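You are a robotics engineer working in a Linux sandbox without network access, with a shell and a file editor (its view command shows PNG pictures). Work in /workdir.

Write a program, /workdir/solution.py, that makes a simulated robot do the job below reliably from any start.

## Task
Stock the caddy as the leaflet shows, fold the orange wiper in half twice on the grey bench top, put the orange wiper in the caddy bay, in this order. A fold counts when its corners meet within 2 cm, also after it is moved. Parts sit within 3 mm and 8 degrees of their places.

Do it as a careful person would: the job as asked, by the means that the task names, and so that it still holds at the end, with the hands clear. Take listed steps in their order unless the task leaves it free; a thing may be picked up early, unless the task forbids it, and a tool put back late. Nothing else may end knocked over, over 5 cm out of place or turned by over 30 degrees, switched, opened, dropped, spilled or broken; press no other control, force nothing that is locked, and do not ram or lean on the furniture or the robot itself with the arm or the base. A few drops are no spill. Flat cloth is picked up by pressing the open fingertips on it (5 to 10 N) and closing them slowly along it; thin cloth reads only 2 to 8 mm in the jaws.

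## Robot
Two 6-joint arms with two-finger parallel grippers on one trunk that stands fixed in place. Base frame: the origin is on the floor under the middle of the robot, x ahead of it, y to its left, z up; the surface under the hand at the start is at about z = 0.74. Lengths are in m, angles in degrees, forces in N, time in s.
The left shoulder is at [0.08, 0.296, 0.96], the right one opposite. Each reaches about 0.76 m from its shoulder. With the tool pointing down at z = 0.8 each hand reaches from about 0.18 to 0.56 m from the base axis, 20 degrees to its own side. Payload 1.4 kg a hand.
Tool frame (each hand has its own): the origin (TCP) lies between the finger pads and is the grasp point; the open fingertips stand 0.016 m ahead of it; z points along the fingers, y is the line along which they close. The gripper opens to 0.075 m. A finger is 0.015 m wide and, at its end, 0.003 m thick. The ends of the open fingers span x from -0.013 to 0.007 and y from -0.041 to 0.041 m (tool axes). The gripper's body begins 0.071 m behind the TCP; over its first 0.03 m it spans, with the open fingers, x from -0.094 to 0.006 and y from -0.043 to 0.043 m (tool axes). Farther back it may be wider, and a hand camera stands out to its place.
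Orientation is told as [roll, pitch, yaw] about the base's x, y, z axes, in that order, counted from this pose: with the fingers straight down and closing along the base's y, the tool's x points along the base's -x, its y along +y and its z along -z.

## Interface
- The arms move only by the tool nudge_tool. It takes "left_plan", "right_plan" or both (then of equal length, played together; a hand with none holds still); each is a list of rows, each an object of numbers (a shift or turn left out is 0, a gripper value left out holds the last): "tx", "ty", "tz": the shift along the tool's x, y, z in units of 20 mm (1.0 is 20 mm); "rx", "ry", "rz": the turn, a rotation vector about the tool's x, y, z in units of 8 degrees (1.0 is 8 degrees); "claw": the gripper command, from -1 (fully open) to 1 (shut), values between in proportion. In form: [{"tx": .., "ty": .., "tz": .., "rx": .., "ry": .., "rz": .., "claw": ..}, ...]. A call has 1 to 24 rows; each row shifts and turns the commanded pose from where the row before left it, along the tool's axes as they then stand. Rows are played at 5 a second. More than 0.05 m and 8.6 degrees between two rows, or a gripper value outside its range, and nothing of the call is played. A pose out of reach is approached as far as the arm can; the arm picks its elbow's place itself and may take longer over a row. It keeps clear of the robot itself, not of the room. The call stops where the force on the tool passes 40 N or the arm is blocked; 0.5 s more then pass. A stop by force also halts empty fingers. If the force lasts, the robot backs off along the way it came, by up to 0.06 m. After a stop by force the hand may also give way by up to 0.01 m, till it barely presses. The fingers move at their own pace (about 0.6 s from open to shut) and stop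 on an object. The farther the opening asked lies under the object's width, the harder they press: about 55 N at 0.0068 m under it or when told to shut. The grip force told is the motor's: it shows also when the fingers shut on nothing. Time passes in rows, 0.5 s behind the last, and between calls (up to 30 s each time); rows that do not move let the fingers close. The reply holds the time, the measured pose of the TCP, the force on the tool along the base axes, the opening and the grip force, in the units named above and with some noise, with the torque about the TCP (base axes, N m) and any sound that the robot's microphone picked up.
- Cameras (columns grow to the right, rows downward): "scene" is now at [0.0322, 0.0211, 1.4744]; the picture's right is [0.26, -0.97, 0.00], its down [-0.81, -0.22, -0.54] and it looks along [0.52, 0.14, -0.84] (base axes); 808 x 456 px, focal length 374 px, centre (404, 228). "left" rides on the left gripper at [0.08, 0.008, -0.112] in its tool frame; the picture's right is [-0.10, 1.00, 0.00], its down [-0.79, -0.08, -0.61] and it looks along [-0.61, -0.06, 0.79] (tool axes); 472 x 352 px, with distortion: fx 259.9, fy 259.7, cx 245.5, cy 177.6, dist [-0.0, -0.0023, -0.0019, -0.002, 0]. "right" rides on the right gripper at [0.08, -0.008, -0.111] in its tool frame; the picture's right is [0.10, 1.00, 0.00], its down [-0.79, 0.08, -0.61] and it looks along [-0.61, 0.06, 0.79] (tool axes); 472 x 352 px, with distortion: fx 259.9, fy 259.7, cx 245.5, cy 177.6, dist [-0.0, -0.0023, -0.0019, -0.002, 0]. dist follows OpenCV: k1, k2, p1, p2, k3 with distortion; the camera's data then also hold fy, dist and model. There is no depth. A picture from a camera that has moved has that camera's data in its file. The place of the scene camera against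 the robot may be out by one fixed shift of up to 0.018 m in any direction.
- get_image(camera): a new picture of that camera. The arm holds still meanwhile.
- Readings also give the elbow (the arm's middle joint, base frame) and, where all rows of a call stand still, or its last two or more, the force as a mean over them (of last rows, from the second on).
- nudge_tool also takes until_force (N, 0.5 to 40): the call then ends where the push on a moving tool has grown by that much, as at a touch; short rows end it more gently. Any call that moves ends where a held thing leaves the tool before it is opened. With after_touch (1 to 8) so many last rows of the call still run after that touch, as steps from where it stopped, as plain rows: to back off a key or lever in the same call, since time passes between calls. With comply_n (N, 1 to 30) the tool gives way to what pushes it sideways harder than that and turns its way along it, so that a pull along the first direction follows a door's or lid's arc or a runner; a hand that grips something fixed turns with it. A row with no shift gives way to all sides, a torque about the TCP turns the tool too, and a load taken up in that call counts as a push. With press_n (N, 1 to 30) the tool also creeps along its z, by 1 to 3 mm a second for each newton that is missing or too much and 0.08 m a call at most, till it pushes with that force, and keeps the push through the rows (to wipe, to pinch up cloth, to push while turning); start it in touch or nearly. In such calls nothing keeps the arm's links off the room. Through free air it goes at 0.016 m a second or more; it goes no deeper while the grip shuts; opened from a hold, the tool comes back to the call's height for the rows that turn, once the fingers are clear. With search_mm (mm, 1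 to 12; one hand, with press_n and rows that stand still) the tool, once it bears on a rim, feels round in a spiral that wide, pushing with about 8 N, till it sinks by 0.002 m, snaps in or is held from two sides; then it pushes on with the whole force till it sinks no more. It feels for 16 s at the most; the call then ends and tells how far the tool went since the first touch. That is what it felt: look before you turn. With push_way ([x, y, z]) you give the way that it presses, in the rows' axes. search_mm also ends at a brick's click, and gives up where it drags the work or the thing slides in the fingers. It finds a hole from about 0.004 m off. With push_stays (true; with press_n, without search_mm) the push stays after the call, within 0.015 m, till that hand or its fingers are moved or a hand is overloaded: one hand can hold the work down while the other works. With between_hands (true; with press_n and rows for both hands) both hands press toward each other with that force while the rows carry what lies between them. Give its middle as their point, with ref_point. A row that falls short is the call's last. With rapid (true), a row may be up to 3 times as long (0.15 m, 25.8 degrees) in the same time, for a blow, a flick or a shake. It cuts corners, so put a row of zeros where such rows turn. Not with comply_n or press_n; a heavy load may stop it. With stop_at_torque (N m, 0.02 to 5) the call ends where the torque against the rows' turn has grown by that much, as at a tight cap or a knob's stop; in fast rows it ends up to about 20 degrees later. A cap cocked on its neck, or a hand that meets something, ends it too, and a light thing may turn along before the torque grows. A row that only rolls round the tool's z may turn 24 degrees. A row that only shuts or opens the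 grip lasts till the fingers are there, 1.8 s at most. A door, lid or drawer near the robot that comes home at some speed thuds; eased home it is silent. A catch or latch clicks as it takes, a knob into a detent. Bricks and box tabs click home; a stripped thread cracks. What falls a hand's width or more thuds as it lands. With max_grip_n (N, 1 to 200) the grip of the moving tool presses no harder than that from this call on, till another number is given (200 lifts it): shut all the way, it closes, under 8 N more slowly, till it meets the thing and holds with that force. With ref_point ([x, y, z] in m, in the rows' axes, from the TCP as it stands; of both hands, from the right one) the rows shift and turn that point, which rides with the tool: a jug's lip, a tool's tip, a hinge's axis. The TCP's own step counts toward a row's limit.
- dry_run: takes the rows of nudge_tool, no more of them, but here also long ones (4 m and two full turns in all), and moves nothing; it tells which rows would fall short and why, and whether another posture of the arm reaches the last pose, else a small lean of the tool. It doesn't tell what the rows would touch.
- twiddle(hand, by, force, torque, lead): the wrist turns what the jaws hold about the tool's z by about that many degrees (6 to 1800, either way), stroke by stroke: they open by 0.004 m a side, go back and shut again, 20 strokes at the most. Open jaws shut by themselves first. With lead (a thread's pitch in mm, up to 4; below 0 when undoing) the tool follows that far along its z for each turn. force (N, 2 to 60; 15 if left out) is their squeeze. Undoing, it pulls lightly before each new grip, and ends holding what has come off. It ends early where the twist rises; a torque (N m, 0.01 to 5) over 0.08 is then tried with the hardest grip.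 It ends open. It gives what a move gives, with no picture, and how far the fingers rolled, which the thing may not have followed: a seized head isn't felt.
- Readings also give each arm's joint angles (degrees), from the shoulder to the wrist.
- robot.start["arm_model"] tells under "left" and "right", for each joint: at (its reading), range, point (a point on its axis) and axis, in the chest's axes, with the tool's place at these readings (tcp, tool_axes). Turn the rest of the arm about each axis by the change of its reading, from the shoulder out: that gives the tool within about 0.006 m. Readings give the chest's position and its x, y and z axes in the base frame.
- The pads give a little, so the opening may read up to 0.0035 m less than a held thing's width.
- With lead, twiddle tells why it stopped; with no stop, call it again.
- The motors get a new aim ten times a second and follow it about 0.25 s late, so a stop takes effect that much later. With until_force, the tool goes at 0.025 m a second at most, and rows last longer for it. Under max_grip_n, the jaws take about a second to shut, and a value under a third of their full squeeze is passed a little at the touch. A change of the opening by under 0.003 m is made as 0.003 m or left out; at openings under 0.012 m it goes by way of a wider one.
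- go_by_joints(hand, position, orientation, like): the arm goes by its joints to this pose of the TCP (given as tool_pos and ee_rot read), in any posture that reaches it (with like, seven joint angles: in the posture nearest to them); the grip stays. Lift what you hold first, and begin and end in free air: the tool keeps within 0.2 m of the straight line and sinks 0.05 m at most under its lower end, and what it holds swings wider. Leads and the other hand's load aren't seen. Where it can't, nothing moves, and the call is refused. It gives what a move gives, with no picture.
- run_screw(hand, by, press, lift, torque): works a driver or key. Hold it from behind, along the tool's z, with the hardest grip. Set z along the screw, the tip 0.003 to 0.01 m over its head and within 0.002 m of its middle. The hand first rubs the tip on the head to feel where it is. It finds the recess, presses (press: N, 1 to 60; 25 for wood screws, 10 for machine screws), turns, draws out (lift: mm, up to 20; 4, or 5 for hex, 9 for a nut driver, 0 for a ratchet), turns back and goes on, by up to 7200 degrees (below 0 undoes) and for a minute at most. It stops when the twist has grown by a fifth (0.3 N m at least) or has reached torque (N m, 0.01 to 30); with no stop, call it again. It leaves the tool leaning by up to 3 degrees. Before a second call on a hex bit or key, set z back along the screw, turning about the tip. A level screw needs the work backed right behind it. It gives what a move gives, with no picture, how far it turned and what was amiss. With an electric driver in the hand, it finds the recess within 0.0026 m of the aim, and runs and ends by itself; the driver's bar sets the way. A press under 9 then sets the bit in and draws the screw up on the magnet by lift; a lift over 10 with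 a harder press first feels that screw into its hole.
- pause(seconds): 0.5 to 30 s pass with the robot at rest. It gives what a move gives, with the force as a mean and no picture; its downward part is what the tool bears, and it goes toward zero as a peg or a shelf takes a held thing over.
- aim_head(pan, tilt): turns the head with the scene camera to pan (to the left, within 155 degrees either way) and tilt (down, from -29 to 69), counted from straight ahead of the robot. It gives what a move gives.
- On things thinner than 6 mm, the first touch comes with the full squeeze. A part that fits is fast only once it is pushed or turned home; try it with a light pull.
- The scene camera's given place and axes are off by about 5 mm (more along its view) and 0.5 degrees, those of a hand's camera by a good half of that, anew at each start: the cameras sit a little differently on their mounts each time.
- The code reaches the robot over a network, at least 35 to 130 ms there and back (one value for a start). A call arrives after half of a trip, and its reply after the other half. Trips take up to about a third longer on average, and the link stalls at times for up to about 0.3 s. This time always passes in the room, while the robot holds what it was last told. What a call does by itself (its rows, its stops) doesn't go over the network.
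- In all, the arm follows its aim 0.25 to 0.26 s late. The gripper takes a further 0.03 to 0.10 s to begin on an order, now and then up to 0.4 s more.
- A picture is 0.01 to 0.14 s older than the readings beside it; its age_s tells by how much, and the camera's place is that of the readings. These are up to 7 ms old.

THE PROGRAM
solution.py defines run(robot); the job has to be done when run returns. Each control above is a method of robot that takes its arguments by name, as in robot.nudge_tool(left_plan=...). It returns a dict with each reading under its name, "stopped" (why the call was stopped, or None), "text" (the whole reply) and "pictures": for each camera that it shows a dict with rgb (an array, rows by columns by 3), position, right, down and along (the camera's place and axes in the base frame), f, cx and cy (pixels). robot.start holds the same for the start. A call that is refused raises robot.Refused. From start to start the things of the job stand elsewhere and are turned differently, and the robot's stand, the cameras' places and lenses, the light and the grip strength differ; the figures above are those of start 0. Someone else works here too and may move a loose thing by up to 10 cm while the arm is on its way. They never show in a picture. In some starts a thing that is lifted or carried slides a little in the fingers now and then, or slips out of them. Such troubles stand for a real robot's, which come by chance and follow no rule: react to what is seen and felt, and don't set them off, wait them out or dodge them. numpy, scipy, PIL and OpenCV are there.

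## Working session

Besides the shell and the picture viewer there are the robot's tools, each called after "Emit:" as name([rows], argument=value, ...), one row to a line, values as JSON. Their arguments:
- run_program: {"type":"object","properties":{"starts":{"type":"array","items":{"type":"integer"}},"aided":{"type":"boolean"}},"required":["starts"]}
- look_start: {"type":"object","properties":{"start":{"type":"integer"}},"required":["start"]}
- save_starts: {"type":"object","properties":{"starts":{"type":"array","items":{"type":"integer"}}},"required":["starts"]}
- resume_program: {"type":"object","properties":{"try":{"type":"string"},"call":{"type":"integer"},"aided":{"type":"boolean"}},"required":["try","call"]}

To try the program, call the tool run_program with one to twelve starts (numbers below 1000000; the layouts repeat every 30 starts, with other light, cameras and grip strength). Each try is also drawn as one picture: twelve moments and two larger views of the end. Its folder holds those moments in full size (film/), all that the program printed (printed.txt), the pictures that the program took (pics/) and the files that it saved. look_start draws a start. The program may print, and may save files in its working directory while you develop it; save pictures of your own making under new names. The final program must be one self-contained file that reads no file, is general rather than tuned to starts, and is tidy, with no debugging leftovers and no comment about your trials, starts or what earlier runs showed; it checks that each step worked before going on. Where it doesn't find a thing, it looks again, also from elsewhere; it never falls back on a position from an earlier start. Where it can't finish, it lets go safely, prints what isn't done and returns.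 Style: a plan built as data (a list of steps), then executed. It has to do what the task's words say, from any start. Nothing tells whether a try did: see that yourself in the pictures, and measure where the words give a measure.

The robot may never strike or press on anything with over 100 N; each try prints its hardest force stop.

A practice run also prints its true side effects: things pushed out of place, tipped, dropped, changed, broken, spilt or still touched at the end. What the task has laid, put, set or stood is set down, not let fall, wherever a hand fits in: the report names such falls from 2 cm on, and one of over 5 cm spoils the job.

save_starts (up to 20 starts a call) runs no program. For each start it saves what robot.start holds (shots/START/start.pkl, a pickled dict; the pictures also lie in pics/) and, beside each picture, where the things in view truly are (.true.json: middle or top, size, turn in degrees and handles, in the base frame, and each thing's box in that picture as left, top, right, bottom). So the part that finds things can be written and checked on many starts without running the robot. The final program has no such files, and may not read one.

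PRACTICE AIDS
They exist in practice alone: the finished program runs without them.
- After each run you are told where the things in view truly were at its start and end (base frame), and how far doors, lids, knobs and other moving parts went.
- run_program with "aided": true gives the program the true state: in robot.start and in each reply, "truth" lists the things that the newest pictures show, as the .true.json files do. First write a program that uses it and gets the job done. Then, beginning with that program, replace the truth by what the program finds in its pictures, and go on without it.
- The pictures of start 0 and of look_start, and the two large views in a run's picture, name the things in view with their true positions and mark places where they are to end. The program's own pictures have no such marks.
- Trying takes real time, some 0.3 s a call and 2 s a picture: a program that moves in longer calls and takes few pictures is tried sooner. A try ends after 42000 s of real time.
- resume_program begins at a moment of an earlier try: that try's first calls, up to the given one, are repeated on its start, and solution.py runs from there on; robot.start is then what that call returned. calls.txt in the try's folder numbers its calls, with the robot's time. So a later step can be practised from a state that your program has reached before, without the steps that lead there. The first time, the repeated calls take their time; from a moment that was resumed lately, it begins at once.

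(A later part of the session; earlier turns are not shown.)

```bash
cd /workdir/dev; cat src/60_wiper.py src/62_handling.py src/64_spreading.py
```

```text
# ---------------------------------------------------------------- seeing the wiper

WIPER_SIDE = 0.292
WIPER_Z = BENCH_Z + 0.002
WIPER_CHART = Chart((0.10, -0.85), (0.90, 0.40), 0.001)


def wiper_cover(view):
    """For each pixel the share that the wiper takes up."""
    red, green, blue = np.moveaxis(view.smooth + 5, -1, 0)
    orange = (red > 2.0 * blue) & (red > 1.45 * green) & (green > 1.27 * blue)
    core = ndimage.binary_opening(orange, np.ones((4, 4)))
    if core.sum() < 250:
        raise Trouble("the wiper is not seen")
    warm = view.rgb[..., 1] - view.rgb[..., 2]
    usual = blurred(warm * core, 4) / np.maximum(blurred(core, 4), 1e-6)
    usual = np.where(ndimage.binary_dilation(core, iterations=12), usual, np.inf)
    return np.where(core, 1, np.clip(warm / np.maximum(usual, 0.5 * np.median(warm[core])), 0, 1)).astype(np.float32)


@dataclass
class Corner:
    """Where two straight stretches of an outline meet: their directions from there, their lengths."""

    point: np.ndarray
    ways: np.ndarray
    lengths: np.ndarray
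    blunt: float
    index: int

    @property
    def angle(self):
        return np.degrees(np.arccos(self.ways[0] @ self.ways[1]))


def line_through(points):
    """The middle and direction of the line that fits points, and their greatest distance from it."""
    offsets = points - points.mean(0)
    way = np.linalg.svd(offsets, full_matrices=False)[2][0]
    return points.mean(0), way * np.sign(way @ offsets[-1]), np.abs(np.cross(offsets, way)[:, 2]).max()


def crossing(a, a_way, b, b_way):
    return a + a_way * np.cross(b - a, b_way)[2] / np.cross(a_way, b_way)[2]


class Outline:
    """The wiper's outline as if it all lay at one height, counter-clockwise from above.

    With near, it is the outline of the piece that shows most around that point.
    """

    def __init__(self, view, near=None, z=WIPER_Z):
        pixels = view.project(WIPER_CHART.points(z))
        self.seen = ~cover(view, grow=3, arms=False)(WIPER_CHART.points(z))
        mask = (view.sample(pixels, blurred(wiper_cover(view), 0.5)) > 0.5) & self.seen
        around = True if near is None else np.linalg.norm(WIPER_CHART.points(near[2]) - near, axis=-1) < 0.07
        self.mask = ndimage.binary_fill_holes(largest_patch(mask, around))
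        if self.mask.sum() < 1000:
            raise Trouble("the wiper is not on the bench")
        border = cv2.findContours(self.mask.astype(np.uint8), cv2.RETR_EXTERNAL, cv2.CHAIN_APPROX_NONE)[0][0]
        places = ndimage.gaussian_filter1d(WIPER_CHART.place(border[:, 0, ::-1]), 1.5, axis=0, mode="wrap")
        run = np.cumsum(np.linalg.norm(places - np.roll(places, 1, 0), axis=1))
        even = np.arange(0, run[-1], 0.001)
        self.points = np.c_[np.stack([np.interp(even, run, each) for each in places.T], 1), np.full(len(even), z)]
        self.sure = WIPER_CHART.read(ndimage.minimum_filter(self.seen, 7), self.points) > 0.5
        self.sure &= ~cover(view)(self.points)
        self.area = self.mask.sum() * WIPER_CHART.cell**2
        self.middle = at_height(WIPER_CHART.place(np.argwhere(self.mask).mean(0)), z)

    def farthest(self, heading):
        return self.points[(self.points @ level(heading)).argmax()]

    def inward_at(self, tip):
        """The heading from a tip of the outline into the cloth."""
        gaps = np.linalg.norm(self.points - tip, axis=1)
        return heading_of(self.points[gaps < gaps.min() + 0.03].mean(0) - tip)

    @cached_property
    def depth(self):
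        return ndimage.distance_transform_edt(self.mask) * WIPER_CHART.cell

    @cached_property
    def corners(self):
        before, after = (unit(np.roll(self.points, shift, 0) - self.points) for shift in (20, -20))
        bend = np.degrees(np.arctan2(np.cross(-before, after)[:, 2], -(before * after).sum(1)))
        corners = []
        for index in np.flatnonzero((bend == ndimage.maximum_filter1d(bend, 41, mode="wrap")) & (bend > 45)):
            sides = [(index + way * np.arange(8, 320)) % len(bend) for way in (1, -1)]
            if not all(self.sure[side[5:22]].all() for side in sides):
                continue
            lengths = [max(n for n in range(20, 313, 4) if n == 20 or line_through(self.points[side[:n]])[2] < 0.004)
                       for side in sides]
            (a, a_way, _), (b, b_way, _) = (line_through(self.points[side[:min(n, 50)]]) for side, n in zip(sides, lengths))
            point = crossing(a, a_way, b, b_way)
            corners.append(Corner(point, np.array([a_way, b_way]), (np.array(lengths) + 8) / 1000,
                                  np.linalg.norm(self.points - point, axis=1).min(), index))
        return corners

    @cached_property
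    def frame(self):
        """The corners of the four straight lines that fit best, counter-clockwise."""
        corners = np.c_[cv2.boxPoints(cv2.minAreaRect(self.points[:, :2].astype(np.float32))), [self.middle[2]] * 4]
        corners = corners[np.argsort(heading_of(corners - self.middle))]
        for reach in (0.04, 0.015, 0.008):
            lines = []
            for start, side in zip(corners, np.roll(corners, -1, 0) - corners):
                share = (self.points - start) @ side / (side @ side)
                near = (np.abs(share - 0.5) < 0.42) & (np.abs(np.cross(self.points - start, unit(side))[:, 2]) < reach)
                lines.append(line_through(self.points[near])[:2] if near.sum() > 20 else (start, unit(side)))
            corners = np.array([crossing(*lines[k - 1], *lines[k]) for k in range(4)])
        return corners

    def misfit(self, length, width):
        """By how much the outline departs from a rectangle of this size."""
        sides = np.roll(self.frame, -1, 0) - self.frame
        lengths = np.linalg.norm(sides, axis=1)
        outside = np.cross(self.points[:, None] - self.frame, unit(sides))[..., 2].max(1)
        skew = abs(unit(sides[0] - sides[2]) @ (sides[1] - sides[3])) / 2
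        dbg('misfit', lengths, round(outside.max(), 4), round(outside.min(), 4), round(skew, 4))  #dbg
        return max(min(np.abs(lengths - np.roll([length, width] * 2, k)).max() for k in (0, 1)),
                   outside.max(), -outside.min() / 2, skew / 2)


PLY_CHART = Chart((-0.03, -0.03), (0.09, 0.07), 0.00075)
PLY_STEP, PLY_BIAS, PLY_BEND, PLY_RIM, PLY_SIG, PLY_MED, PLY_PRIOR, PLY_ALONG = 0.01, 0.6, 0.15, 0.08, 1.1, 9, 0.12, 3.0


def best_runs(gains):
    """For each cell the most that can be gained on a fairly straight way from there to the last column."""
    runs = gains.copy()
    for column in reversed(range(gains.shape[1] - 1)):
        ahead = runs[:, column + 1]
        runs[:, column] += np.maximum(ahead, ndimage.maximum_filter1d(ahead, 3) - PLY_BEND)
    return runs


def ply_corners(view, corner, ways):
    """The top ply's corner near a corner of the folded wiper, and the tip of the outline that lies farthest from it.

    ways are the directions of the two edges from that corner. The top ply's edges run
    along the outline, or within it as sharp steps from shade to light.
    """
    offsets = PLY_CHART.points(0)[..., :2]
    places = corner + offsets @ ways
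    pixels, hidden = view.project(places), cover(view, grow=3, arms=False)(places)
    cloth = largest_patch(ndimage.binary_fill_holes(view.sample(pixels, blurred(wiper_cover(view), 0.5)) > 0.5) & ~hidden)
    if cloth.sum() < 1500:
        raise Trouble("the wiper's corner is not seen")
    depth, shade = ndimage.distance_transform_edt(cloth | hidden), np.log(view.sample(pixels)[..., 0] + 20)
    scores = -PLY_PRIOR * np.cumsum(cloth, 1)
    for turned in (np.asarray, np.transpose):
        slope = ndimage.gaussian_filter(turned(shade), (PLY_SIG, PLY_ALONG), order=(1, 0))
        sharp = np.clip((slope - ndimage.median_filter(slope, (int(PLY_MED), 1))) / PLY_STEP, 0, 1) - PLY_BIAS
        gains = np.select([turned(hidden), turned(depth) > 3.5, turned(depth) > 0], [0, sharp, PLY_RIM - 0.02 * (turned(depth) - 1)], -1)
        scores = scores + turned(best_runs(gains))
    top = places[cloth][scores[cloth].argmax()]
    tips = [places[cloth][(offsets[cloth] @ shares).argmin()] for shares in ([1, 0.45], [0.45, 1])]
    return top, max(tips, key=lambda tip: np.linalg.norm(tip - top))


# ---------------------------------------------------------------- handling the wiper

PLEAT_OPENING = 0.040
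SHUT = 0.0
MOST_ROLL = 0.3
# Openings of the jaws: empty, the least with a good hold, the most with one ply, the most with any cloth.
EMPTY, THINNEST, ONE_PLY, THICKEST = 0.0002, 0.0008, 0.0031, 0.018


@dataclass
class Pinch:
    """A grip on flat cloth: the place between the open fingertips and the way from the first to the second.

    Fingertips that stand on the cloth draw its top ply into a pleat; on the bench astride a corner they
    gather all plies. The hand moves by drift while its fingers close. facing, if given,
    tells which way round the hand has to stand. The second fingertip stands higher than the first by rise.
    """

    place: np.ndarray
    way: np.ndarray
    opening: float = PLEAT_OPENING
    drift: np.ndarray = field(default_factory=lambda: np.zeros(3))
    facing: np.ndarray = None
    cost: float = 0.0
    rise: float = 0.0
    weight: float = 7.0

    def at(self, opening):
        return self.place + self.drift * max(1 - opening / self.opening, 0)

    def moved(self, motion):
        turn = motion[:3, :3]
        return replace(self, place=carry(motion, self.place), way=turn @ self.way, drift=turn @ self.drift,
                       facing=None if self.facing is None else turn @ self.facing)


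@dataclass
class Hold:
    """A pinch and the hand's heading and lean for it."""

    pinch: Pinch
    heading: float
    lean: float
    cost: float = 0.0

    @property
    def axes(self):
        return tool_axes(self.heading, self.lean)

    def pose(self, opening=FULL_OPENING):
        span = np.clip(opening + 0.003, 0.016, self.pinch.opening)
        roll = np.cross(self.pinch.way, UP) * min(self.pinch.rise / span, MOST_ROLL)
        return at_tip(self.pinch.at(opening), Rotation.from_rotvec(roll).as_matrix() @ self.axes)

    def moved(self, motion):
        return replace(self, pinch=self.pinch.moved(motion), heading=self.heading + heading_of(motion[:3, 0]))


def tips(rig, hands=SIDE):
    return {hand: tip_of(rig.arms[hand].pose) for hand in hands}


def holds_for(room, hand, pinch):
    """The ways in which a hand can take a pinch, each with the arm's balls there."""
    holds = [Hold(replace(pinch, facing=level(heading)), heading, lean, pinch.cost + (lean / 25) ** 2)
             for heading in wrapped(heading_of(pinch.way) + np.array([-90, 90])) for lean in range(-20, 56, 5)
             if pinch.facing is None or pinch.facing @ level(heading) > -1e-6]
    poses = np.array([[hold.pose(), hold.pose(0), shifted(hold.pose(), 0.04 * UP)] for hold in holds])
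    points, axes = poses[..., :3, 3], poses[..., :3, :3]
    fits = room.arms[hand].reaches(points, axes, 0.012, 5).all(1)
    twists = wrapped(heading_of(axes[..., 1]) - 90 - heading_of(points - arm_root(hand)))
    balls = [arm_balls(hand, points[:, k], axes[:, k], pinch.opening * (k != 1)) for k in range(poses.shape[1])]
    costs = crowding(np.min([room.clearance(each) for each in balls], 0), 0.015) + ((twists / 70) ** 4).max(1)
    return [(replace(holds[k], cost=holds[k].cost + costs[k]), [(middles[k], radii) for middles, radii in balls])
            for k in np.flatnonzero(fits & (costs < 100))]


def best_holds(room, pinches, idle=None):
    """The cheapest holds, out of several pinches for each hand, that keep the arms apart; and their cost.

    idle holds the balls of an arm that stays where it is.
    """
    options = [[option for pinch in some for option in holds_for(room, hand, pinch)] for hand, some in pinches.items()]
    choices = [(sum(hold.cost for hold, _ in each), *zip(*each)) for each in product(*options)]
    best, least = None, 200
    for cost, holds, balls in sorted(choices, key=lambda choice: choice[0]):
        if cost < least:
            cost += crowding(min(map(balls_apart, balls[0], repeat(idle) if idle else balls[1])) - 0.012, 0.025)
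        if cost < least:
            best, least = dict(zip(pinches, holds)), cost
    return best, least


def choose_holds(room, pinches, idle=None):
    holds, cost = best_holds(room, pinches, idle)
    if holds is None:
        raise Trouble("the hands cannot take the wiper where it lies")
    dbg('chosen', round(cost, 1), [(round(h.heading), h.lean, h.pinch.place[:2]) for h in holds.values()])  #dbg
    return holds


def hover_over(rig, room, holds, height, opening=None):
    travel(rig, room, {hand: shifted(hold.pose(), height * UP) for hand, hold in holds.items()},
           jaws={hand: opening or hold.pinch.opening for hand, hold in holds.items()})


def touch_down(rig, poses, weights):
    """Bring fingertips straight down until they press with their weights; returns how far off they are."""
    rig.settle({hand: shifted(pose, 0.009 * UP) for hand, pose in poses.items()}, within=0.002, step=0.02)
    rig.press({hand: [shifted(pose, z * UP) for z in (0.006, 0.003, 0.001, 0, 0)] for hand, pose in poses.items()},
              {hand: [-share * weights[hand] * UP for share in (0, 0, 0, 0.5, 1)] for hand in poses})
    misses = {hand: tips(rig)[hand] - tip_of(pose) for hand, pose in poses.items()}
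    dbg('touch', {hand: (np.round(1e3 * misses[hand], 1), rig.arms[hand].force) for hand in poses})  #dbg
    return {hand: np.clip(miss, (-0.01, -0.01, -0.004), (0.01, 0.01, 0.03)) for hand, miss in misses.items()}


def lift_off(rig, weights, height=0.025, opening=None):
    """Take the weights off the fingertips before they rise, so that they do not skid."""
    rises, shares = (0, 0, 0.003, 0.01, height), (0.6, 0.2, 0, 0, 0)
    rig.press({hand: [shifted(rig.arms[hand].pose, rise * UP) for rise in rises] for hand in weights},
              {hand: [-share * weight * UP for share in shares] for hand, weight in weights.items()},
              None if opening is None else dict.fromkeys(weights, [opening] * len(rises)))


def pinch_up(rig, holds):
    """Press the fingertips on the cloth, close them along it and lift; returns the holds that caught it, as they came about."""
    weights = {hand: hold.pinch.weight for hand, hold in holds.items()}
    misses = touch_down(rig, {hand: hold.pose() for hand, hold in holds.items()}, weights)
    for until, push in ((0.014, 3.3), (SHUT, 1.6)):
        for _ in range(3):
            count = int(max(max(rig.arms[hand].opening for hand in holds) - until, 0) / 0.0036) + 1
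            openings = {hand: line(rig.arms[hand].opening, until, count) for hand in holds}
            ways = {hand: [shifted(hold.pose(each), misses[hand]) if hold.pinch.drift.any() else hold.pose() for each in openings[hand]]
                    for hand, hold in holds.items()}
            forces = {hand: [push * unit(hold.pinch.drift) - weights[hand] * UP] * count for hand, hold in holds.items()}
            if not rig.press(ways, forces, openings):
                break
    lift_off(rig, weights, opening=SHUT)
    [rig.look(hand) for hand in holds]; W('closed')  #dbg
    dbg('closed', [rig.arms[hand].opening for hand in holds])  #dbg
    return {hand: hold.moved(pose_of(at_height(misses[hand], 0))) for hand, hold in holds.items()
            if THINNEST <= rig.arms[hand].opening < THICKEST}


def close_on(rig, holds):
    caught = pinch_up(rig, holds)
    if len(caught) < len(holds):
        raise Trouble("the fingers did not catch the wiper")
    return caught


def lead_wiper(rig, room, tracks, ends, shares=None, step=0.025, **options):
    """Lead fingertips along equally long lists of points while the hands turn toward end axes."""
    wishes = {}
    for hand, track in tracks.items():
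        start = rig.arms[hand].pose
        end = at_tip(track[-1], ends[hand])
        shares = line(0, 1, len(track)) if shares is None else shares
        wishes[hand] = [at_tip(point, turning(hand, start, end, share)) for point, share in zip(track, shares)]
    follow(rig, room, wishes, step=step, **options)
    if any(rig.arms[hand].opening < EMPTY for hand in tracks):
        raise Trouble("the wiper slipped out of the fingers")


def line(start, end, count):
    return np.linspace(start, end, count + 1)[1:]


def carry_wiper(rig, room, tops, axes, **options):
    """Lift the held cloth and bring the fingertips to their tops, turning it on the way."""
    starts = tips(rig, tops)
    first, last = (np.mean(list(each.values()), 0) for each in (starts, tops))
    shares = line(0, 1, 10)
    late, early = np.clip(1.6 * shares - 0.6, 0, 1), np.minimum(2 * shares, 1)
    across, up = (late, early) if last[2] > first[2] + 0.05 else (shares, shares**3)
    middles = first + (last - first) * np.c_[across, across, up]
    tracks = {}
    for hand in tops:
        out, goal = starts[hand] - first, tops[hand] - last
        turns = heading_of(out) + wrapped(heading_of(goal) - heading_of(out)) * across
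        spans = line(np.linalg.norm(out[:2]), np.linalg.norm(goal[:2]), len(shares))
        tracks[hand] = middles + level(turns) * spans[:, None] + shares[:, None] * goal[2] * UP
    lead_wiper(rig, room, tracks, axes, across, step=0.03, rest=3, **options)


def span_of(rig):
    return np.linalg.norm(np.subtract(*tips(rig).values()))


def park(rig, room, hands=SIDE):
    travel(rig, room, {hand: park_pose(hand) for hand in hands})


def let_go(rig, room, hands=SIDE):
    """Bring held cloth down well within the bench's edge, open the hands and take them out of the way."""
    holding = {hand: tip for hand, tip in tips(rig, hands).items() if rig.arms[hand].opening < THICKEST and tip[2] > WIPER_Z + 0.035}
    with suppress(Trouble):
        if holding:
            inward = max(room.front + 0.15 - min(tip[0] for tip in holding.values()), 0) * level(0)
            tracks = {hand: [tip + inward / 2, *line(tip + inward, at_height(tip + inward, WIPER_Z + 0.02), 4)] for hand, tip in holding.items()}
            lead_wiper(rig, room, tracks, {hand: rig.arms[hand].pose[:3, :3] for hand in holding})
    rig.shift(dict.fromkeys(hands, 0.003 * UP), jaws=dict.fromkeys(hands, PLEAT_OPENING), rest=2)
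    park(rig, room, hands)
# ---------------------------------------------------------------- spreading the wiper out

SIDE_GAP = 0.04
TIP_DEPTH = 0.019
DIAGONAL = WIPER_SIDE * np.sqrt(2)
# Ways of fingertips that lay cloth out, from hanging free to lying: the distance to go and the height, in lengths of the cloth.
LONG_WAY = [(1.22, 1.1), (1.02, 0.93), (0.79, 0.78), (0.53, 0.53), (0.27, 0.27)]


def working_corner(room):
    """Where the near left corner of the wiper is to lie: beside the caddy, in reach of both hands."""
    return np.array([max(room.front + 0.015, 0.275), min(room.caddy[1, 3] - CADDY_HALF[1] - SIDE_GAP, 0), WIPER_Z])


def pleats_near(room, outline, tip, inset=0.011):
    """For some directions the pleat nearest to a tip that has both fingertips on the cloth."""
    places = Chart(tip - 0.1, tip + 0.1, 0.002).points(WIPER_Z).reshape(-1, 3)
    places[:, 0] = np.maximum(places[:, 0], max(room.front + 0.012, 0.262))
    pinches = []
    for way in level(outline.inward_at(tip) + np.arange(-75, 90, 30)):
        draw = way * PLEAT_OPENING / 2
        inside = np.minimum(*(WIPER_CHART.read(outline.depth, places + side * draw) for side in (-1, 1)))
        costs = np.linalg.norm(places - tip, axis=1) + 5 * np.maximum(inset - inside, 0)
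        pinches.append(Pinch(places[costs.argmin()], way, drift=draw, cost=costs.min() / 0.01))
    return pinches


def gathers_near(room, outline, tip):
    """For some directions the pinch that stands astride a tip and pushes its edges together."""
    offsets = outline.points[np.linalg.norm(outline.points - tip, axis=1) < 0.03] - tip
    pinches = []
    for turn, facing in product((0, -15, 15, -30, 30), (1, -1)):
        ahead, across = level(outline.inward_at(tip) + turn + np.array([0, 90]))
        depth = TIP_DEPTH - 0.004 * facing
        sides = offsets[offsets @ ahead < depth + 0.002] @ across
        place = at_height(tip + (depth - 0.008) * ahead + across * (sides.min() + sides.max()) / 2, BENCH_Z)
        pinches.append(Pinch(place, across, max(np.ptp(sides), 0.02) + 0.016, 0.008 * ahead, facing * ahead,
                             (turn / 12) ** 2, weight=4.5))
    return pinches


def take_tips(rig, room, outline, wanted, pinches_near):
    """Pinch tips of the outline where a look from close by shows them; tells the heading of the cloth from each hand's own."""
    idle = next((arm.balls for hand, arm in rig.arms.items() if hand not in wanted), None)
    pinches = {hand: pinches_near(room, outline, tip) for hand, tip in wanted.items()}
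    holds = choose_holds(room, pinches, idle)
    hover_over(rig, room, holds, 0.06)
    for hand, tip in wanted.items():
        closer = Outline(rig.look(hand), holds[hand].pinch.place)
        near = np.linalg.norm(closer.points - tip, axis=1) < 0.035
        if not near.any():
            raise Trouble("the wiper is not where it was")
        nearest = np.flatnonzero(near)[(closer.points[near] @ level(outline.inward_at(tip))).argmin()]
        dbg('closer', hand, tip[:2], np.round(1e3 * (closer.points[nearest] - tip)[:2]), closer.sure[nearest])  #dbg
        if closer.sure[nearest] and pinches_near is gathers_near:
            pinches[hand] = gathers_near(room, closer, closer.points[nearest])
        elif closer.sure[nearest]:
            pinches[hand] = [pinch.moved(pose_of(closer.points[nearest] - tip)) for pinch in pinches[hand]]
        pinches[hand] = [replace(pinch, facing=level(holds[hand].heading)) for pinch in pinches[hand]
                         if pinch.facing is None or pinch.facing @ level(holds[hand].heading) > 0]
    holds = choose_holds(room, pinches, idle)
    hover_over(rig, room, holds, 0.03)
    close_on(rig, holds)
    return {hand: outline.inward_at(tip) - holds[hand].heading for hand, tip in wanted.items()}


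def take_one_ply(rig, room, hand, heading, choices):
    """Pinch the tip that points toward a heading; again and in other ways while that takes no ply or several."""
    for left, pinches_near in reversed(list(enumerate(reversed(choices)))):
        outline = Outline(rig.look("scene"))
        try:
            twists = take_tips(rig, room, outline, {hand: outline.farthest(heading)}, pinches_near)
            if rig.arms[hand].opening < ONE_PLY or not left:
                return twists
        except Trouble:
            if not left:
                raise
        let_go(rig, room, [hand])


def track_to(end, heading, length, way):
    return np.array([at_height(end - length * back * level(heading), WIPER_Z + length * up) for back, up in way] + [end])


def stretch(rig):
    """Draw the hands apart until the cloth between them is taut."""
    gain = 1
    while gain > 0.011 and span_of(rig) < DIAGONAL - 0.03:
        before = span_of(rig)
        rig.shift({"right": 0.022 * level(-90)}, step=0.012)
        gain = span_of(rig) - before
        dbg('stretch', round(before, 3), round(gain, 3), [arm.force[1] for arm in rig.arms.values()], [arm.opening for arm in rig.arms.values()])  #dbg


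def lay_out(rig, room, twists, end, heading, length):
    """Lift held cloth of a length until it hangs free and draw it out toward a heading, with the hands turned to let it trail.

    The left hand, or else the right one, comes down at the end; two hands keep the cloth taut between them.
    """
    track, both = track_to(end, heading, length, LONG_WAY), len(twists) == 2
    track[0, 2] = max(track[0, 2], WIPER_Z + 0.31)
    aside, axes = {"left": 0 * UP, "right": both * span_of(rig) * level(-90)}, {}
    for hand, twist in twists.items():
        radials = heading_of(track + aside[hand] - arm_root(hand))
        trail, most = heading + 180 + 45 * both * SIDE[hand] * np.cos(np.radians(heading)), 100 - np.ptp(radials) / 2
        axes[hand] = tool_axes(radials.mean() + np.clip(wrapped(trail - twist - radials.mean()), -most, most), 0)
    carry_wiper(rig, room, {hand: track[0] + aside[hand] for hand in twists}, axes)
    if both:
        stretch(rig)
        aside["right"] = (span_of(rig) - 0.004) * level(-90)
    rig.look('scene'); W('hanging')  #dbg
    lead_wiper(rig, room, {hand: track[1:] + aside[hand] for hand in twists}, axes)


def unfold(rig, room, heading):
    """Open the cloth corner by corner: what trails behind when it is drawn out is one of its own corners."""
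    start, length = working_corner(room) + 0.015 * UP, DIAGONAL - TIP_DEPTH
    for count in range(5):
        twists = take_one_ply(rig, room, "right", heading, (gathers_near, pleats_near))
        lay_out(rig, room, twists, start + [0.12, -0.07 - length, 0], -90, length - 0.02)
        offsets = Outline(rig.look("scene")).points - tips(rig)["right"]
        trailing = offsets[np.linalg.norm(offsets, axis=1).argmax()]
        heading = heading_of(trailing)
        dbg('# drawn', np.linalg.norm(trailing)); W('drawn')  #dbg
        if np.linalg.norm(trailing) > length - 0.055 - 0.015 * count:
            break
        let_go(rig, room)
    else:
        raise Trouble("the wiper does not fall open")
    twists |= take_one_ply(rig, room, "left", heading, (gathers_near, pleats_near))
    lay_out(rig, room, twists, start + [0.02, -0.03, 0], 180, DIAGONAL / 2)
    let_go(rig, room, ["right"])
    rig.look('scene'); dbg('# triangle'); W('triangle')  #dbg
    twists |= take_one_ply(rig, room, "right", 0, [partial(pleats_near, inset=inset) for inset in (0.02, 0.04, 0.011)])
    lay_out(rig, room, twists, working_corner(room) + [0.29, -0.02, 0.02], 0, 0.255)
    let_go(rig, room)
    room.trailed = 180


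def tip_cost(room, corner):
    """How little a tip of the outline promises to be one of the cloth's own corners."""
    return corner.blunt / 0.01 + abs(corner.angle - 90) / 20 + 0.03 / corner.lengths.min() + 5 * (corner.point[0] < room.front)


def fetch_back(rig, room, outline):
    """Take cloth that lies on the caddy, or where its tips cannot be had, to the free part of the bench."""
    places = outline.middle + np.r_[np.zeros((1, 3)), 0.04 * level(np.arange(0, 360, 60))] + 0.006 * UP
    pleats = [Pinch(place, level(heading), cost=1e3 * np.sum((place - outline.middle) ** 2))
              for place in places[WIPER_CHART.read(outline.depth, places) > 0.015] for heading in range(0, 180, 30)]
    holds = choose_holds(room, {"right": pleats}, rig.arms["left"].balls)
    hover_over(rig, room, holds, 0.05)
    close_on(rig, holds)
    lay_out(rig, room, {"right": 90 - holds["right"].heading}, working_corner(room) + [0.12, -0.3, 0.015], -90, 0.22)
    let_go(rig, room)


def spread_wiper(rig, room, outline):
    """One go at getting the cloth flat, by the means that its outline and the goes so far suggest."""
    room.trailed = None
    clean, goes = near_hem(outline, 0.03), room.goes
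    near = clean or Hem({hand: outline.farthest(180 - 50 * side) for hand, side in SIDE.items()})
    is_open = outline.area > 0.62 * WIPER_SIDE**2 and near.length > 0.19 and (len(goes) < 5 or "unfold" in goes[-5:])
    holds = is_open and hem_holds(room, near, partial(edge_gathers, inset=0 if clean else 0.008))
    if outline.middle[1] > room.caddy[1, 3] - CADDY_HALF[1] or not holds and goes[-4:] == ["unfold"] * 4:
        goes.append("fetch")
        fetch_back(rig, room, outline)
    elif holds and clean and goes[-2:] != ["draw back"] * 2:
        goes.append("draw back")
        draw_back(rig, room, near, holds)
    elif holds:
        goes.append("turn over")
        turn_over(rig, room, near, holds)
    else:
        best = min(outline.corners, key=lambda corner: tip_cost(room, corner), default=None)
        goes.append("unfold")
        unfold(rig, room, heading_of(best.point - outline.middle) if goes[:-1] and best else -125)
```

```bash
cd /workdir/dev; cat dbg.py; cat e5.py; cat build.py
```

```text
# ---- dev only
import pickle as _pk, time as _time, os as _os
np.set_printoptions(precision=4, suppress=True, linewidth=200)
class _D: n=0; t0=_time.time(); truth={}; calls=0; time=0; on=True; last=None; tag=''
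def dbg(*a):
    if _D.on: print(f'[{_time.time()-_D.t0:.0f}s c{_D.calls} t{_D.time}]',*a,file=open('log.txt','a'))
    else: print(*a)
def dbg_move(rig,hand,reply,options):
    arm=rig.arms[hand]
    print(f'c{_D.calls} t{reply["time"]}',hand,'at',arm.point,'off',np.round((arm.read[:3,3]-pose_at(hand,arm.aim)[:3,3])*1e3,1),np.round(arm.angles-arm.aim,2),'F',arm.force,'open',arm.opening,options,reply['stopped'],
          [l for l in reply['text'].split('\n') if not l.startswith(('left_','right_','time:','chest','head pan')) and 'joints allow' not in l],file=open('moves.txt','a'))
def dbg_view(rig,camera,view):
    view.n=_D.n; d=dict(vars(view)); d['rgb']=np.clip(np.round(view.rgb),0,255).astype(np.uint8)
    view.n=_D.n
    _pk.dump(dict(view=d,cam=camera,truth=_D.truth,calls=_D.calls),open(f'v{_D.n:03d}_{camera}.pkl','wb')); _D.n+=1
def dbg_save(name,**k):
    if _D.on: _pk.dump(k,open(f's{_D.n:03d}_{name}.pkl','wb'))
def dbg_img(name,im):
    if _D.on: cv2.imwrite(f'i{_D.n:03d}_{name}.png',np.clip(im,0,255).astype(np.uint8)[...,::-1])
class Rec:
    def __init__(s,r):
        s._r=r; s.start=r.start; s.Refused=r.Refused; s._t(r.start)
    def _t(s,rep):
        _D.last=rep; _D.time=rep.get('time',_D.time)
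        _D.truth={**_D.truth,**{t['name']:t for t in rep.get('truth') or []}}
    def __getattr__(s,n):
        def f(**k):
            rep=getattr(s._r,n)(**k); _D.calls+=1; s._t(rep); return rep
        return f
def load_view(f):
    d=_pk.load(open(f,'rb')); v=View.__new__(View); v.arms_in_view=[]; vars(v).update(d['view']); v.rgb=v.rgb.astype(np.float32); v.truth=d['truth']; v.cam=d['cam']; v.calls=d['calls']; v.n=f[-14:]
    if int(f.split('/')[-2].split('_')[0])<=136 and v.tool is not None: v.pose=shifted(v.pose,-0.001*UP); v.tool=shifted(v.tool,-0.001*UP)
    return v
def start_sig(robot):
    p=robot.start['pictures']; return tuple(np.round(np.r_[p['scene']['position'],robot.start['head pan, tilt']],3).tolist())
def dev_setup(robot,park=True):
    rig=Rig(robot); sig=start_sig(robot) if 'left' in robot.start.get('pictures',{}) else None
    if park:
        rig.swing({h:park_pose(h) for h in SIDE}); rig.take(robot.aim_head(pan=0,tilt=57))
    if sig in _CAL or (sig is None and _USE):
        c=_CAL[sig or _USE]
        for h,a in rig.arms.items(): a.errors,a.camera_error=map(np.array,c['arms'][h])
        rig.scene_error=np.array(c['scene']); caddy=np.array(c['caddy'])
    else:
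        view=rig.look('scene'); seen=find_caddy(view)
        caddy=calibrate(rig,find_room(view,rig.arms))
        rig.scene_error=fit_scene_camera(view,caddy,seen)
    dbg_save('cal',sig=sig,caddy=caddy,arms={h:(a.errors,a.camera_error) for h,a in rig.arms.items()},scene=rig.scene_error)
    _D.caddy=caddy
    return rig,caddy
def mine(points): return np.array(points)
def W(tag=''):
    if 'orange wiper' not in _D.truth: return
    w=_D.truth['orange wiper']; c=mine(w['own_corners']); tag=='_' or dbg('wiper',tag,np.round(c,3).tolist(),w['lies_open'],w['top_z'],'sides',np.round(np.linalg.norm(c-np.roll(c,1,0),axis=1),3)); return c
def dev_room(caddy,arms=None):
    cx,cy=caddy[:2,3]
    lx,ly=_D.truth['leaflet']['centre'][:2] if 'leaflet' in _D.truth else (cx+0.35,cy-0.08)
    return Room(arms or {h:Arm(h) for h in SIDE},caddy,cx-0.19,cy+0.385,pose_of([lx,ly,BENCH_Z])@turn_about_z(_D.truth['leaflet']['yaw']+90 if 'leaflet' in _D.truth else 0)@small_motion([-0.097,0,0,0,np.radians(LEAFLET_LEAN),0]),{**{k:Part(k,at_height(carry(caddy,k.socket),BAY_Z)) for k in KINDS},**{k.name:Part(k,at_height(_D.truth[k.name]['centre'],BENCH_Z)) for k in KINDS if k.name in _D.truth}})
def FE(tag):
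    c=W(tag)
    if c is None: return
    d=lambda i,j:np.linalg.norm(c[i]-c[j]); dbg(tag,'fold1 err',np.round(min([d(0,1),d(2,3)],[d(0,3),d(1,2)],key=max),4),'all',round(max(d(i,j) for i in range(4) for j in range(i)),4))
def survey(rig,tag):
    o=Outline(rig.look('scene')); dbg('#',tag,round(o.area,4)); dbg('tips',[(np.round(c.point[:2],3).tolist(),round(c.angle),c.lengths.tolist(),round(float(c.blunt),3)) for c in o.corners]); FE('# '+tag); return o
def SE(tag):
    c=W(tag)
    if c is None: return
    pairs=min([(0,1),(3,2)],[(0,3),(1,2)],key=lambda ps:max(np.linalg.norm(c[i]-c[j]) for i,j in ps))
    u=unit(at_height(c[list(pairs[0])].mean(0)-c[list(pairs[1])].mean(0),0)); u*=np.sign(u[0]); w=np.cross(u,UP)
    dbg('strip errors (along, out)',[(np.round(c[i,:2],3).tolist(),np.round(1e3*np.array([(c[i]-c[j])@u,(c[i]-c[j])@w,c[i,2]-c[j,2]])).tolist()) for i,j in pairs])

def true_of(room,kind):
    t=_D.truth.get(kind.name); c=_D.truth.get('care caddy')
    if not t or not c: return None
    M=getattr(_D,'M',None)
    if M is None: M=_D.M=_D.caddy@np.linalg.inv(caddy_pose(*c['centre'][:2],c['yaw']+90))
    return carry(M,t['centre']),t['tilt']
def dbg_part(tag,view,room,part,*a):
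    t=true_of(room,part.kind)
    dbg(tag,getattr(view,'n',''),part.kind.name,np.round(a,2),*(() if t is None else ('err',np.round(1e3*(part.middle-t[0]),1),'tilt',round(part.tilt,1),t[1])))

def dbg_sink(tag,rig,room,seat):
    a=rig.arms['left']; p=room.held.moved(a.pose); t=true_of(room,seat.kind); fw=unit(np.cross(UP,a.pose[:3,1]))*-1; R=np.array([fw,np.cross(UP,fw),UP])
    dbg(tag,seat.kind.name[:6],'est',np.round(1e3*R@(p.foot-seat.foot),1),*(() if t is None else ('true',np.round(1e3*R@(t[0]-seat.kind.seat(_D.caddy).middle),1),'tilt',t[1])),'F',np.round(R@a.force,1),'lean',round(np.degrees(np.arccos(-a.pose[2,2]))))
def order_corners(c):
    """ids of the true corners: L1 L2 R2 R1, from the flat cloth"""
    near=np.argsort(c[:,0])[:2]; far=np.argsort(c[:,0])[2:]; nl,nr=sorted(near,key=lambda k:-c[k,1]); fl,fr=sorted(far,key=lambda k:-c[k,1]); _D.ids=[fl,nl,nr,fr]
def fmt(p): return '('+','.join(f'{1e3*x:.0f}' for x in p)+')'
def ST(tag):
    c=W('_')
    if c is None or not hasattr(_D,'ids'): return
    c=c[_D.ids]
    if np.linalg.norm(c[0]-c[3])>0.2: dbg('ST',tag,'L',fmt(c[1]-c[0]),'R',fmt(c[2]-c[3]))
    else: dbg('ST',tag,*[fmt(p) for p in c[1:]-c[0]],'all',round(1e3*pdist(c).max()))
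def dbg_plies(hem,z,tops,shifts,worst,room):
    c=W('_'); n=_D.n-len(tops)
    if c is None or not hasattr(_D,'ids'): dbg('PLIES',n,round(1e3*worst),{h:fmt(s[:2]) for h,s in shifts.items()}); return
    c=c[_D.ids]; T={'left':c[1],'right':c[2]} if len(tops)==2 else {'left':c[3]}; L={'left':c[0],'right':c[3]}
    dbg('PLIES',n,'worst',round(1e3*worst),*[f'{h[0]}: shift {fmt(shifts[h][:2])} toperr {fmt((tops[h]-T[h])[:2])} lowerr {fmt((room.lowest[h]-L[h])[:2])}' for h in tops]); ST('look')
    dbg_save('plies',hem={h:at_height(p,z) for h,p in hem.corners.items()},lower=L,top=T,all=c,z=z,views={h:n+k for k,h in enumerate(tops)})
def dbg_apart(room,outline,top,tip):
    c=W('_'); n=_D.n-1; low=room.lowest.get('left'); hem=Hem.near(outline)
    if c is None or not hasattr(_D,'ids'): dbg('APART',n,'tip',fmt((tip-top)[:2]),'low',low is not None and fmt((low-top)[:2])); return
    c=c[_D.ids]; dbg('APART',n,'tip',fmt((tip-top)[:2]),'low',low is not None and fmt((low-top)[:2]),'toperr',fmt((top-c[3])[:2]),'true',*[fmt(p) for p in c[:3]-c[3]],'all',round(1e3*pdist(c).max()))
    dbg_save('stack',view=n,all=c,corner=hem.corners['left'],ways=np.array([hem.inward,hem.along]),top=top,tip=tip,low=low)
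def dbg_behind(view,places):
    c=W('_'); dbg('BEHIND',view.n,round(float(view.sample(view.project(places), wiper_cover(view)).mean()),2),'' if c is None or not hasattr(_D,'ids') else np.round(1e3*(c[_D.ids,2]-BENCH_Z)))
def dbg_flat():
    c=W('flat')
    if c is not None: order_corners(c)
def dbg_survey(o):
    dbg('#',_D.tag,round(o.area,4),'view',_D.n-1); FE('# '+_D.tag)
    if _D.tag!='spread': ST(_D.tag)
def dbg_trouble(e):
    import traceback
    dbg('TROUBLE',_D.tag,e)
    if not isinstance(e,Trouble): dbg('CRASH',traceback.format_exc())
_TAGS={'spread the wiper out':'spread','fold the wiper in half':'fold1','bring the corners together':'align','fold the wiper in half again':'fold2','put the wiper into the bay':'stow'}
class TimeUp(Exception): pass
def dbg_step(step,rig,room):
    _D.tag=_TAGS.get(step.name,step.name.replace('put the ','').replace(' into its socket','').replace(' ','_'))
    if _D.time>getattr(_D,'until',1e9) and (_D.tag=='spread' or _D.time>_D.until+120): raise TimeUp()
def dbg_result(step,room,ok):
    dbg('RESULT',room.goes[-1].replace(' ','') if _D.tag=='spread' and room.goes else _D.tag,ok)
def pat(rig,room,o,a,b,opening=0.0,weight=4.0,stroke=0.0):
    edge=side_edge(o,'left'); z=room.floor(o.middle)+0.006; p=at_height(edge.corners['left']+a*edge.along+b*edge.inward,z)
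    holds=choose_holds(room,{'left':[Pinch(p,edge.inward,max(opening,0.001),facing=edge.along)]},rig.arms['right'].balls); h=holds['left']
    hover_over(rig,room,holds,0.04); rig.look('left')
    m=touch_down(rig,{'left':h.pose()},{'left':weight})['left']
    if stroke: rig.press({'left':[shifted(h.pose(),m-s*edge.inward) for s in line(0,stroke,4)]},{'left':[-weight*UP]*4})
    rig.look('left'); ST('pressed'); lift_off(rig,{'left':weight},0.04); rig.look('left'); ST(f'pat {a,b,opening,weight,stroke}')
def run(robot):
    first,pats,ids=ARGS
    rig,caddy=dev_setup(robot,False); rig.look('scene'); room=dev_room(caddy,rig.arms); _D.ids=ids; _D.tag='start'
    if first: dbg('DONE',execute([replace(s,tries=1) for s in make_plan()[-first:]],rig,room))
    o=room.wiper or look_over(rig,room)
    for k in pats: pat(rig,room,o,*k)
#!/usr/bin/env python3
"""build.py [exp.py|dev|final] [start to use when resuming] : solution.py from src/ (+ dbg + experiment); also lib.py for offline use"""
import sys,glob,os,re,pickle
import numpy as np
os.chdir(os.path.dirname(os.path.abspath(__file__)))
src=''.join(open(f).read() for f in sorted(glob.glob('src/*.py')))
cal=pickle.load(open('calcache.pkl','rb')) if os.path.exists('calcache.pkl') else {}
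L=lambda a:np.round(a,6).tolist()
for f in sorted(glob.glob('../runs/*/s*_cal.pkl')):
    c=pickle.load(open(f,'rb'))
    if int(f.split('/')[2].split('_')[0])<=136:
        for a,b in c['arms'].values():
            if len(a)==12: a[8]-=0.001
    if c.get('sig') and len(c['arms']['left'][0])==12: cal[c['sig']]=dict(start=int(f.split('/')[2].split('start')[1]),caddy=L(c['caddy']),scene=L(c['scene']),arms={h:(L(a),L(b)) for h,(a,b) in c['arms'].items()})
pickle.dump(cal,open('calcache.pkl','wb'))
use=[s for s,c in cal.items() if len(sys.argv)>2 and c['start']==int(sys.argv[2])]
d=open('dbg.py').read()+f'\n_CAL={cal!r}\n_USE={use[0] if use else None}\n'
open('lib.py','w').write(src+'\n'+d+'\n_D.on=False\n')
if len(sys.argv)>1:
    if sys.argv[1]=='final':
        out=''.join(l for l in src.splitlines(True) if not l.rstrip().endswith('#dbg')).rstrip()+'\n'
    else:
        out=src+'\n'+d+'\n'+(open(sys.argv[1]).read() if sys.argv[1]!='dev' else '')+'\n_run=run\ndef run(robot):\n    try: _run(Rec(robot))\n    except Exception:\n        import traceback; dbg(traceback.format_exc()[-900:])\n'
    compile(out,'solution.py','exec'); open('../solution.py','w').write(out)
```

```bash
cd /workdir/dev; cat > plan.py <<'EOF'
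real_run=run
def layout_of(robot):
    return _CAL.get(start_sig(robot),{}).get('start')
def pat(rig,room,o,a=0.018,b=0.025,opening=0.025,weight=4.0):
    edge=side_edge(o,'left'); z=room.floor(o.middle)+0.006; p=at_height(edge.corners['left']+a*edge.along+b*edge.inward,z)
    holds=choose_holds(room,{'left':[Pinch(p,edge.inward,max(opening,0.001),facing=edge.along)]},rig.arms['right'].balls); h=holds['left']
    hover_over(rig,room,holds,0.04)
    touch_down(rig,{'left':h.pose()},{'left':weight}); lift_off(rig,{'left':weight},0.04); rig.look('left'); ST('pat')
def run(robot):
    n=layout_of(robot); parts,_D.until=ARGS
    with suppress(TimeUp):
        if n is None: _D.until+=100; return real_run(robot)
        rig,caddy=dev_setup(robot); plan=make_plan()
        if n in parts: room=replace(find_room(rig.look('scene'),rig.arms),caddy=caddy)
        else: room=dev_room(caddy,rig.arms); plan=plan[-5:]
        while True:
            dbg('DONE',execute(plan,rig,room)); plan=plan[-5:]
            with suppress(Trouble): pat(rig,room,room.wiper or look_over(rig,room))
EOF
grep -n "_D.caddy" dbg.py | cut -c1-160; grep -n "def calibrate" -A32 src/45_survey.py
```

```text
49:    _D.caddy=caddy
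76:    if M is None: M=_D.M=_D.caddy@np.linalg.inv(caddy_pose(*c['centre'][:2],c['yaw']+90))
84:    dbg(tag,seat.kind.name[:6],'est',np.round(1e3*R@(p.foot-seat.foot),1),*(() if t is None else ('true',np.round(1e3*R@(t[0]-seat.kind.seat(_D.caddy).middle
```

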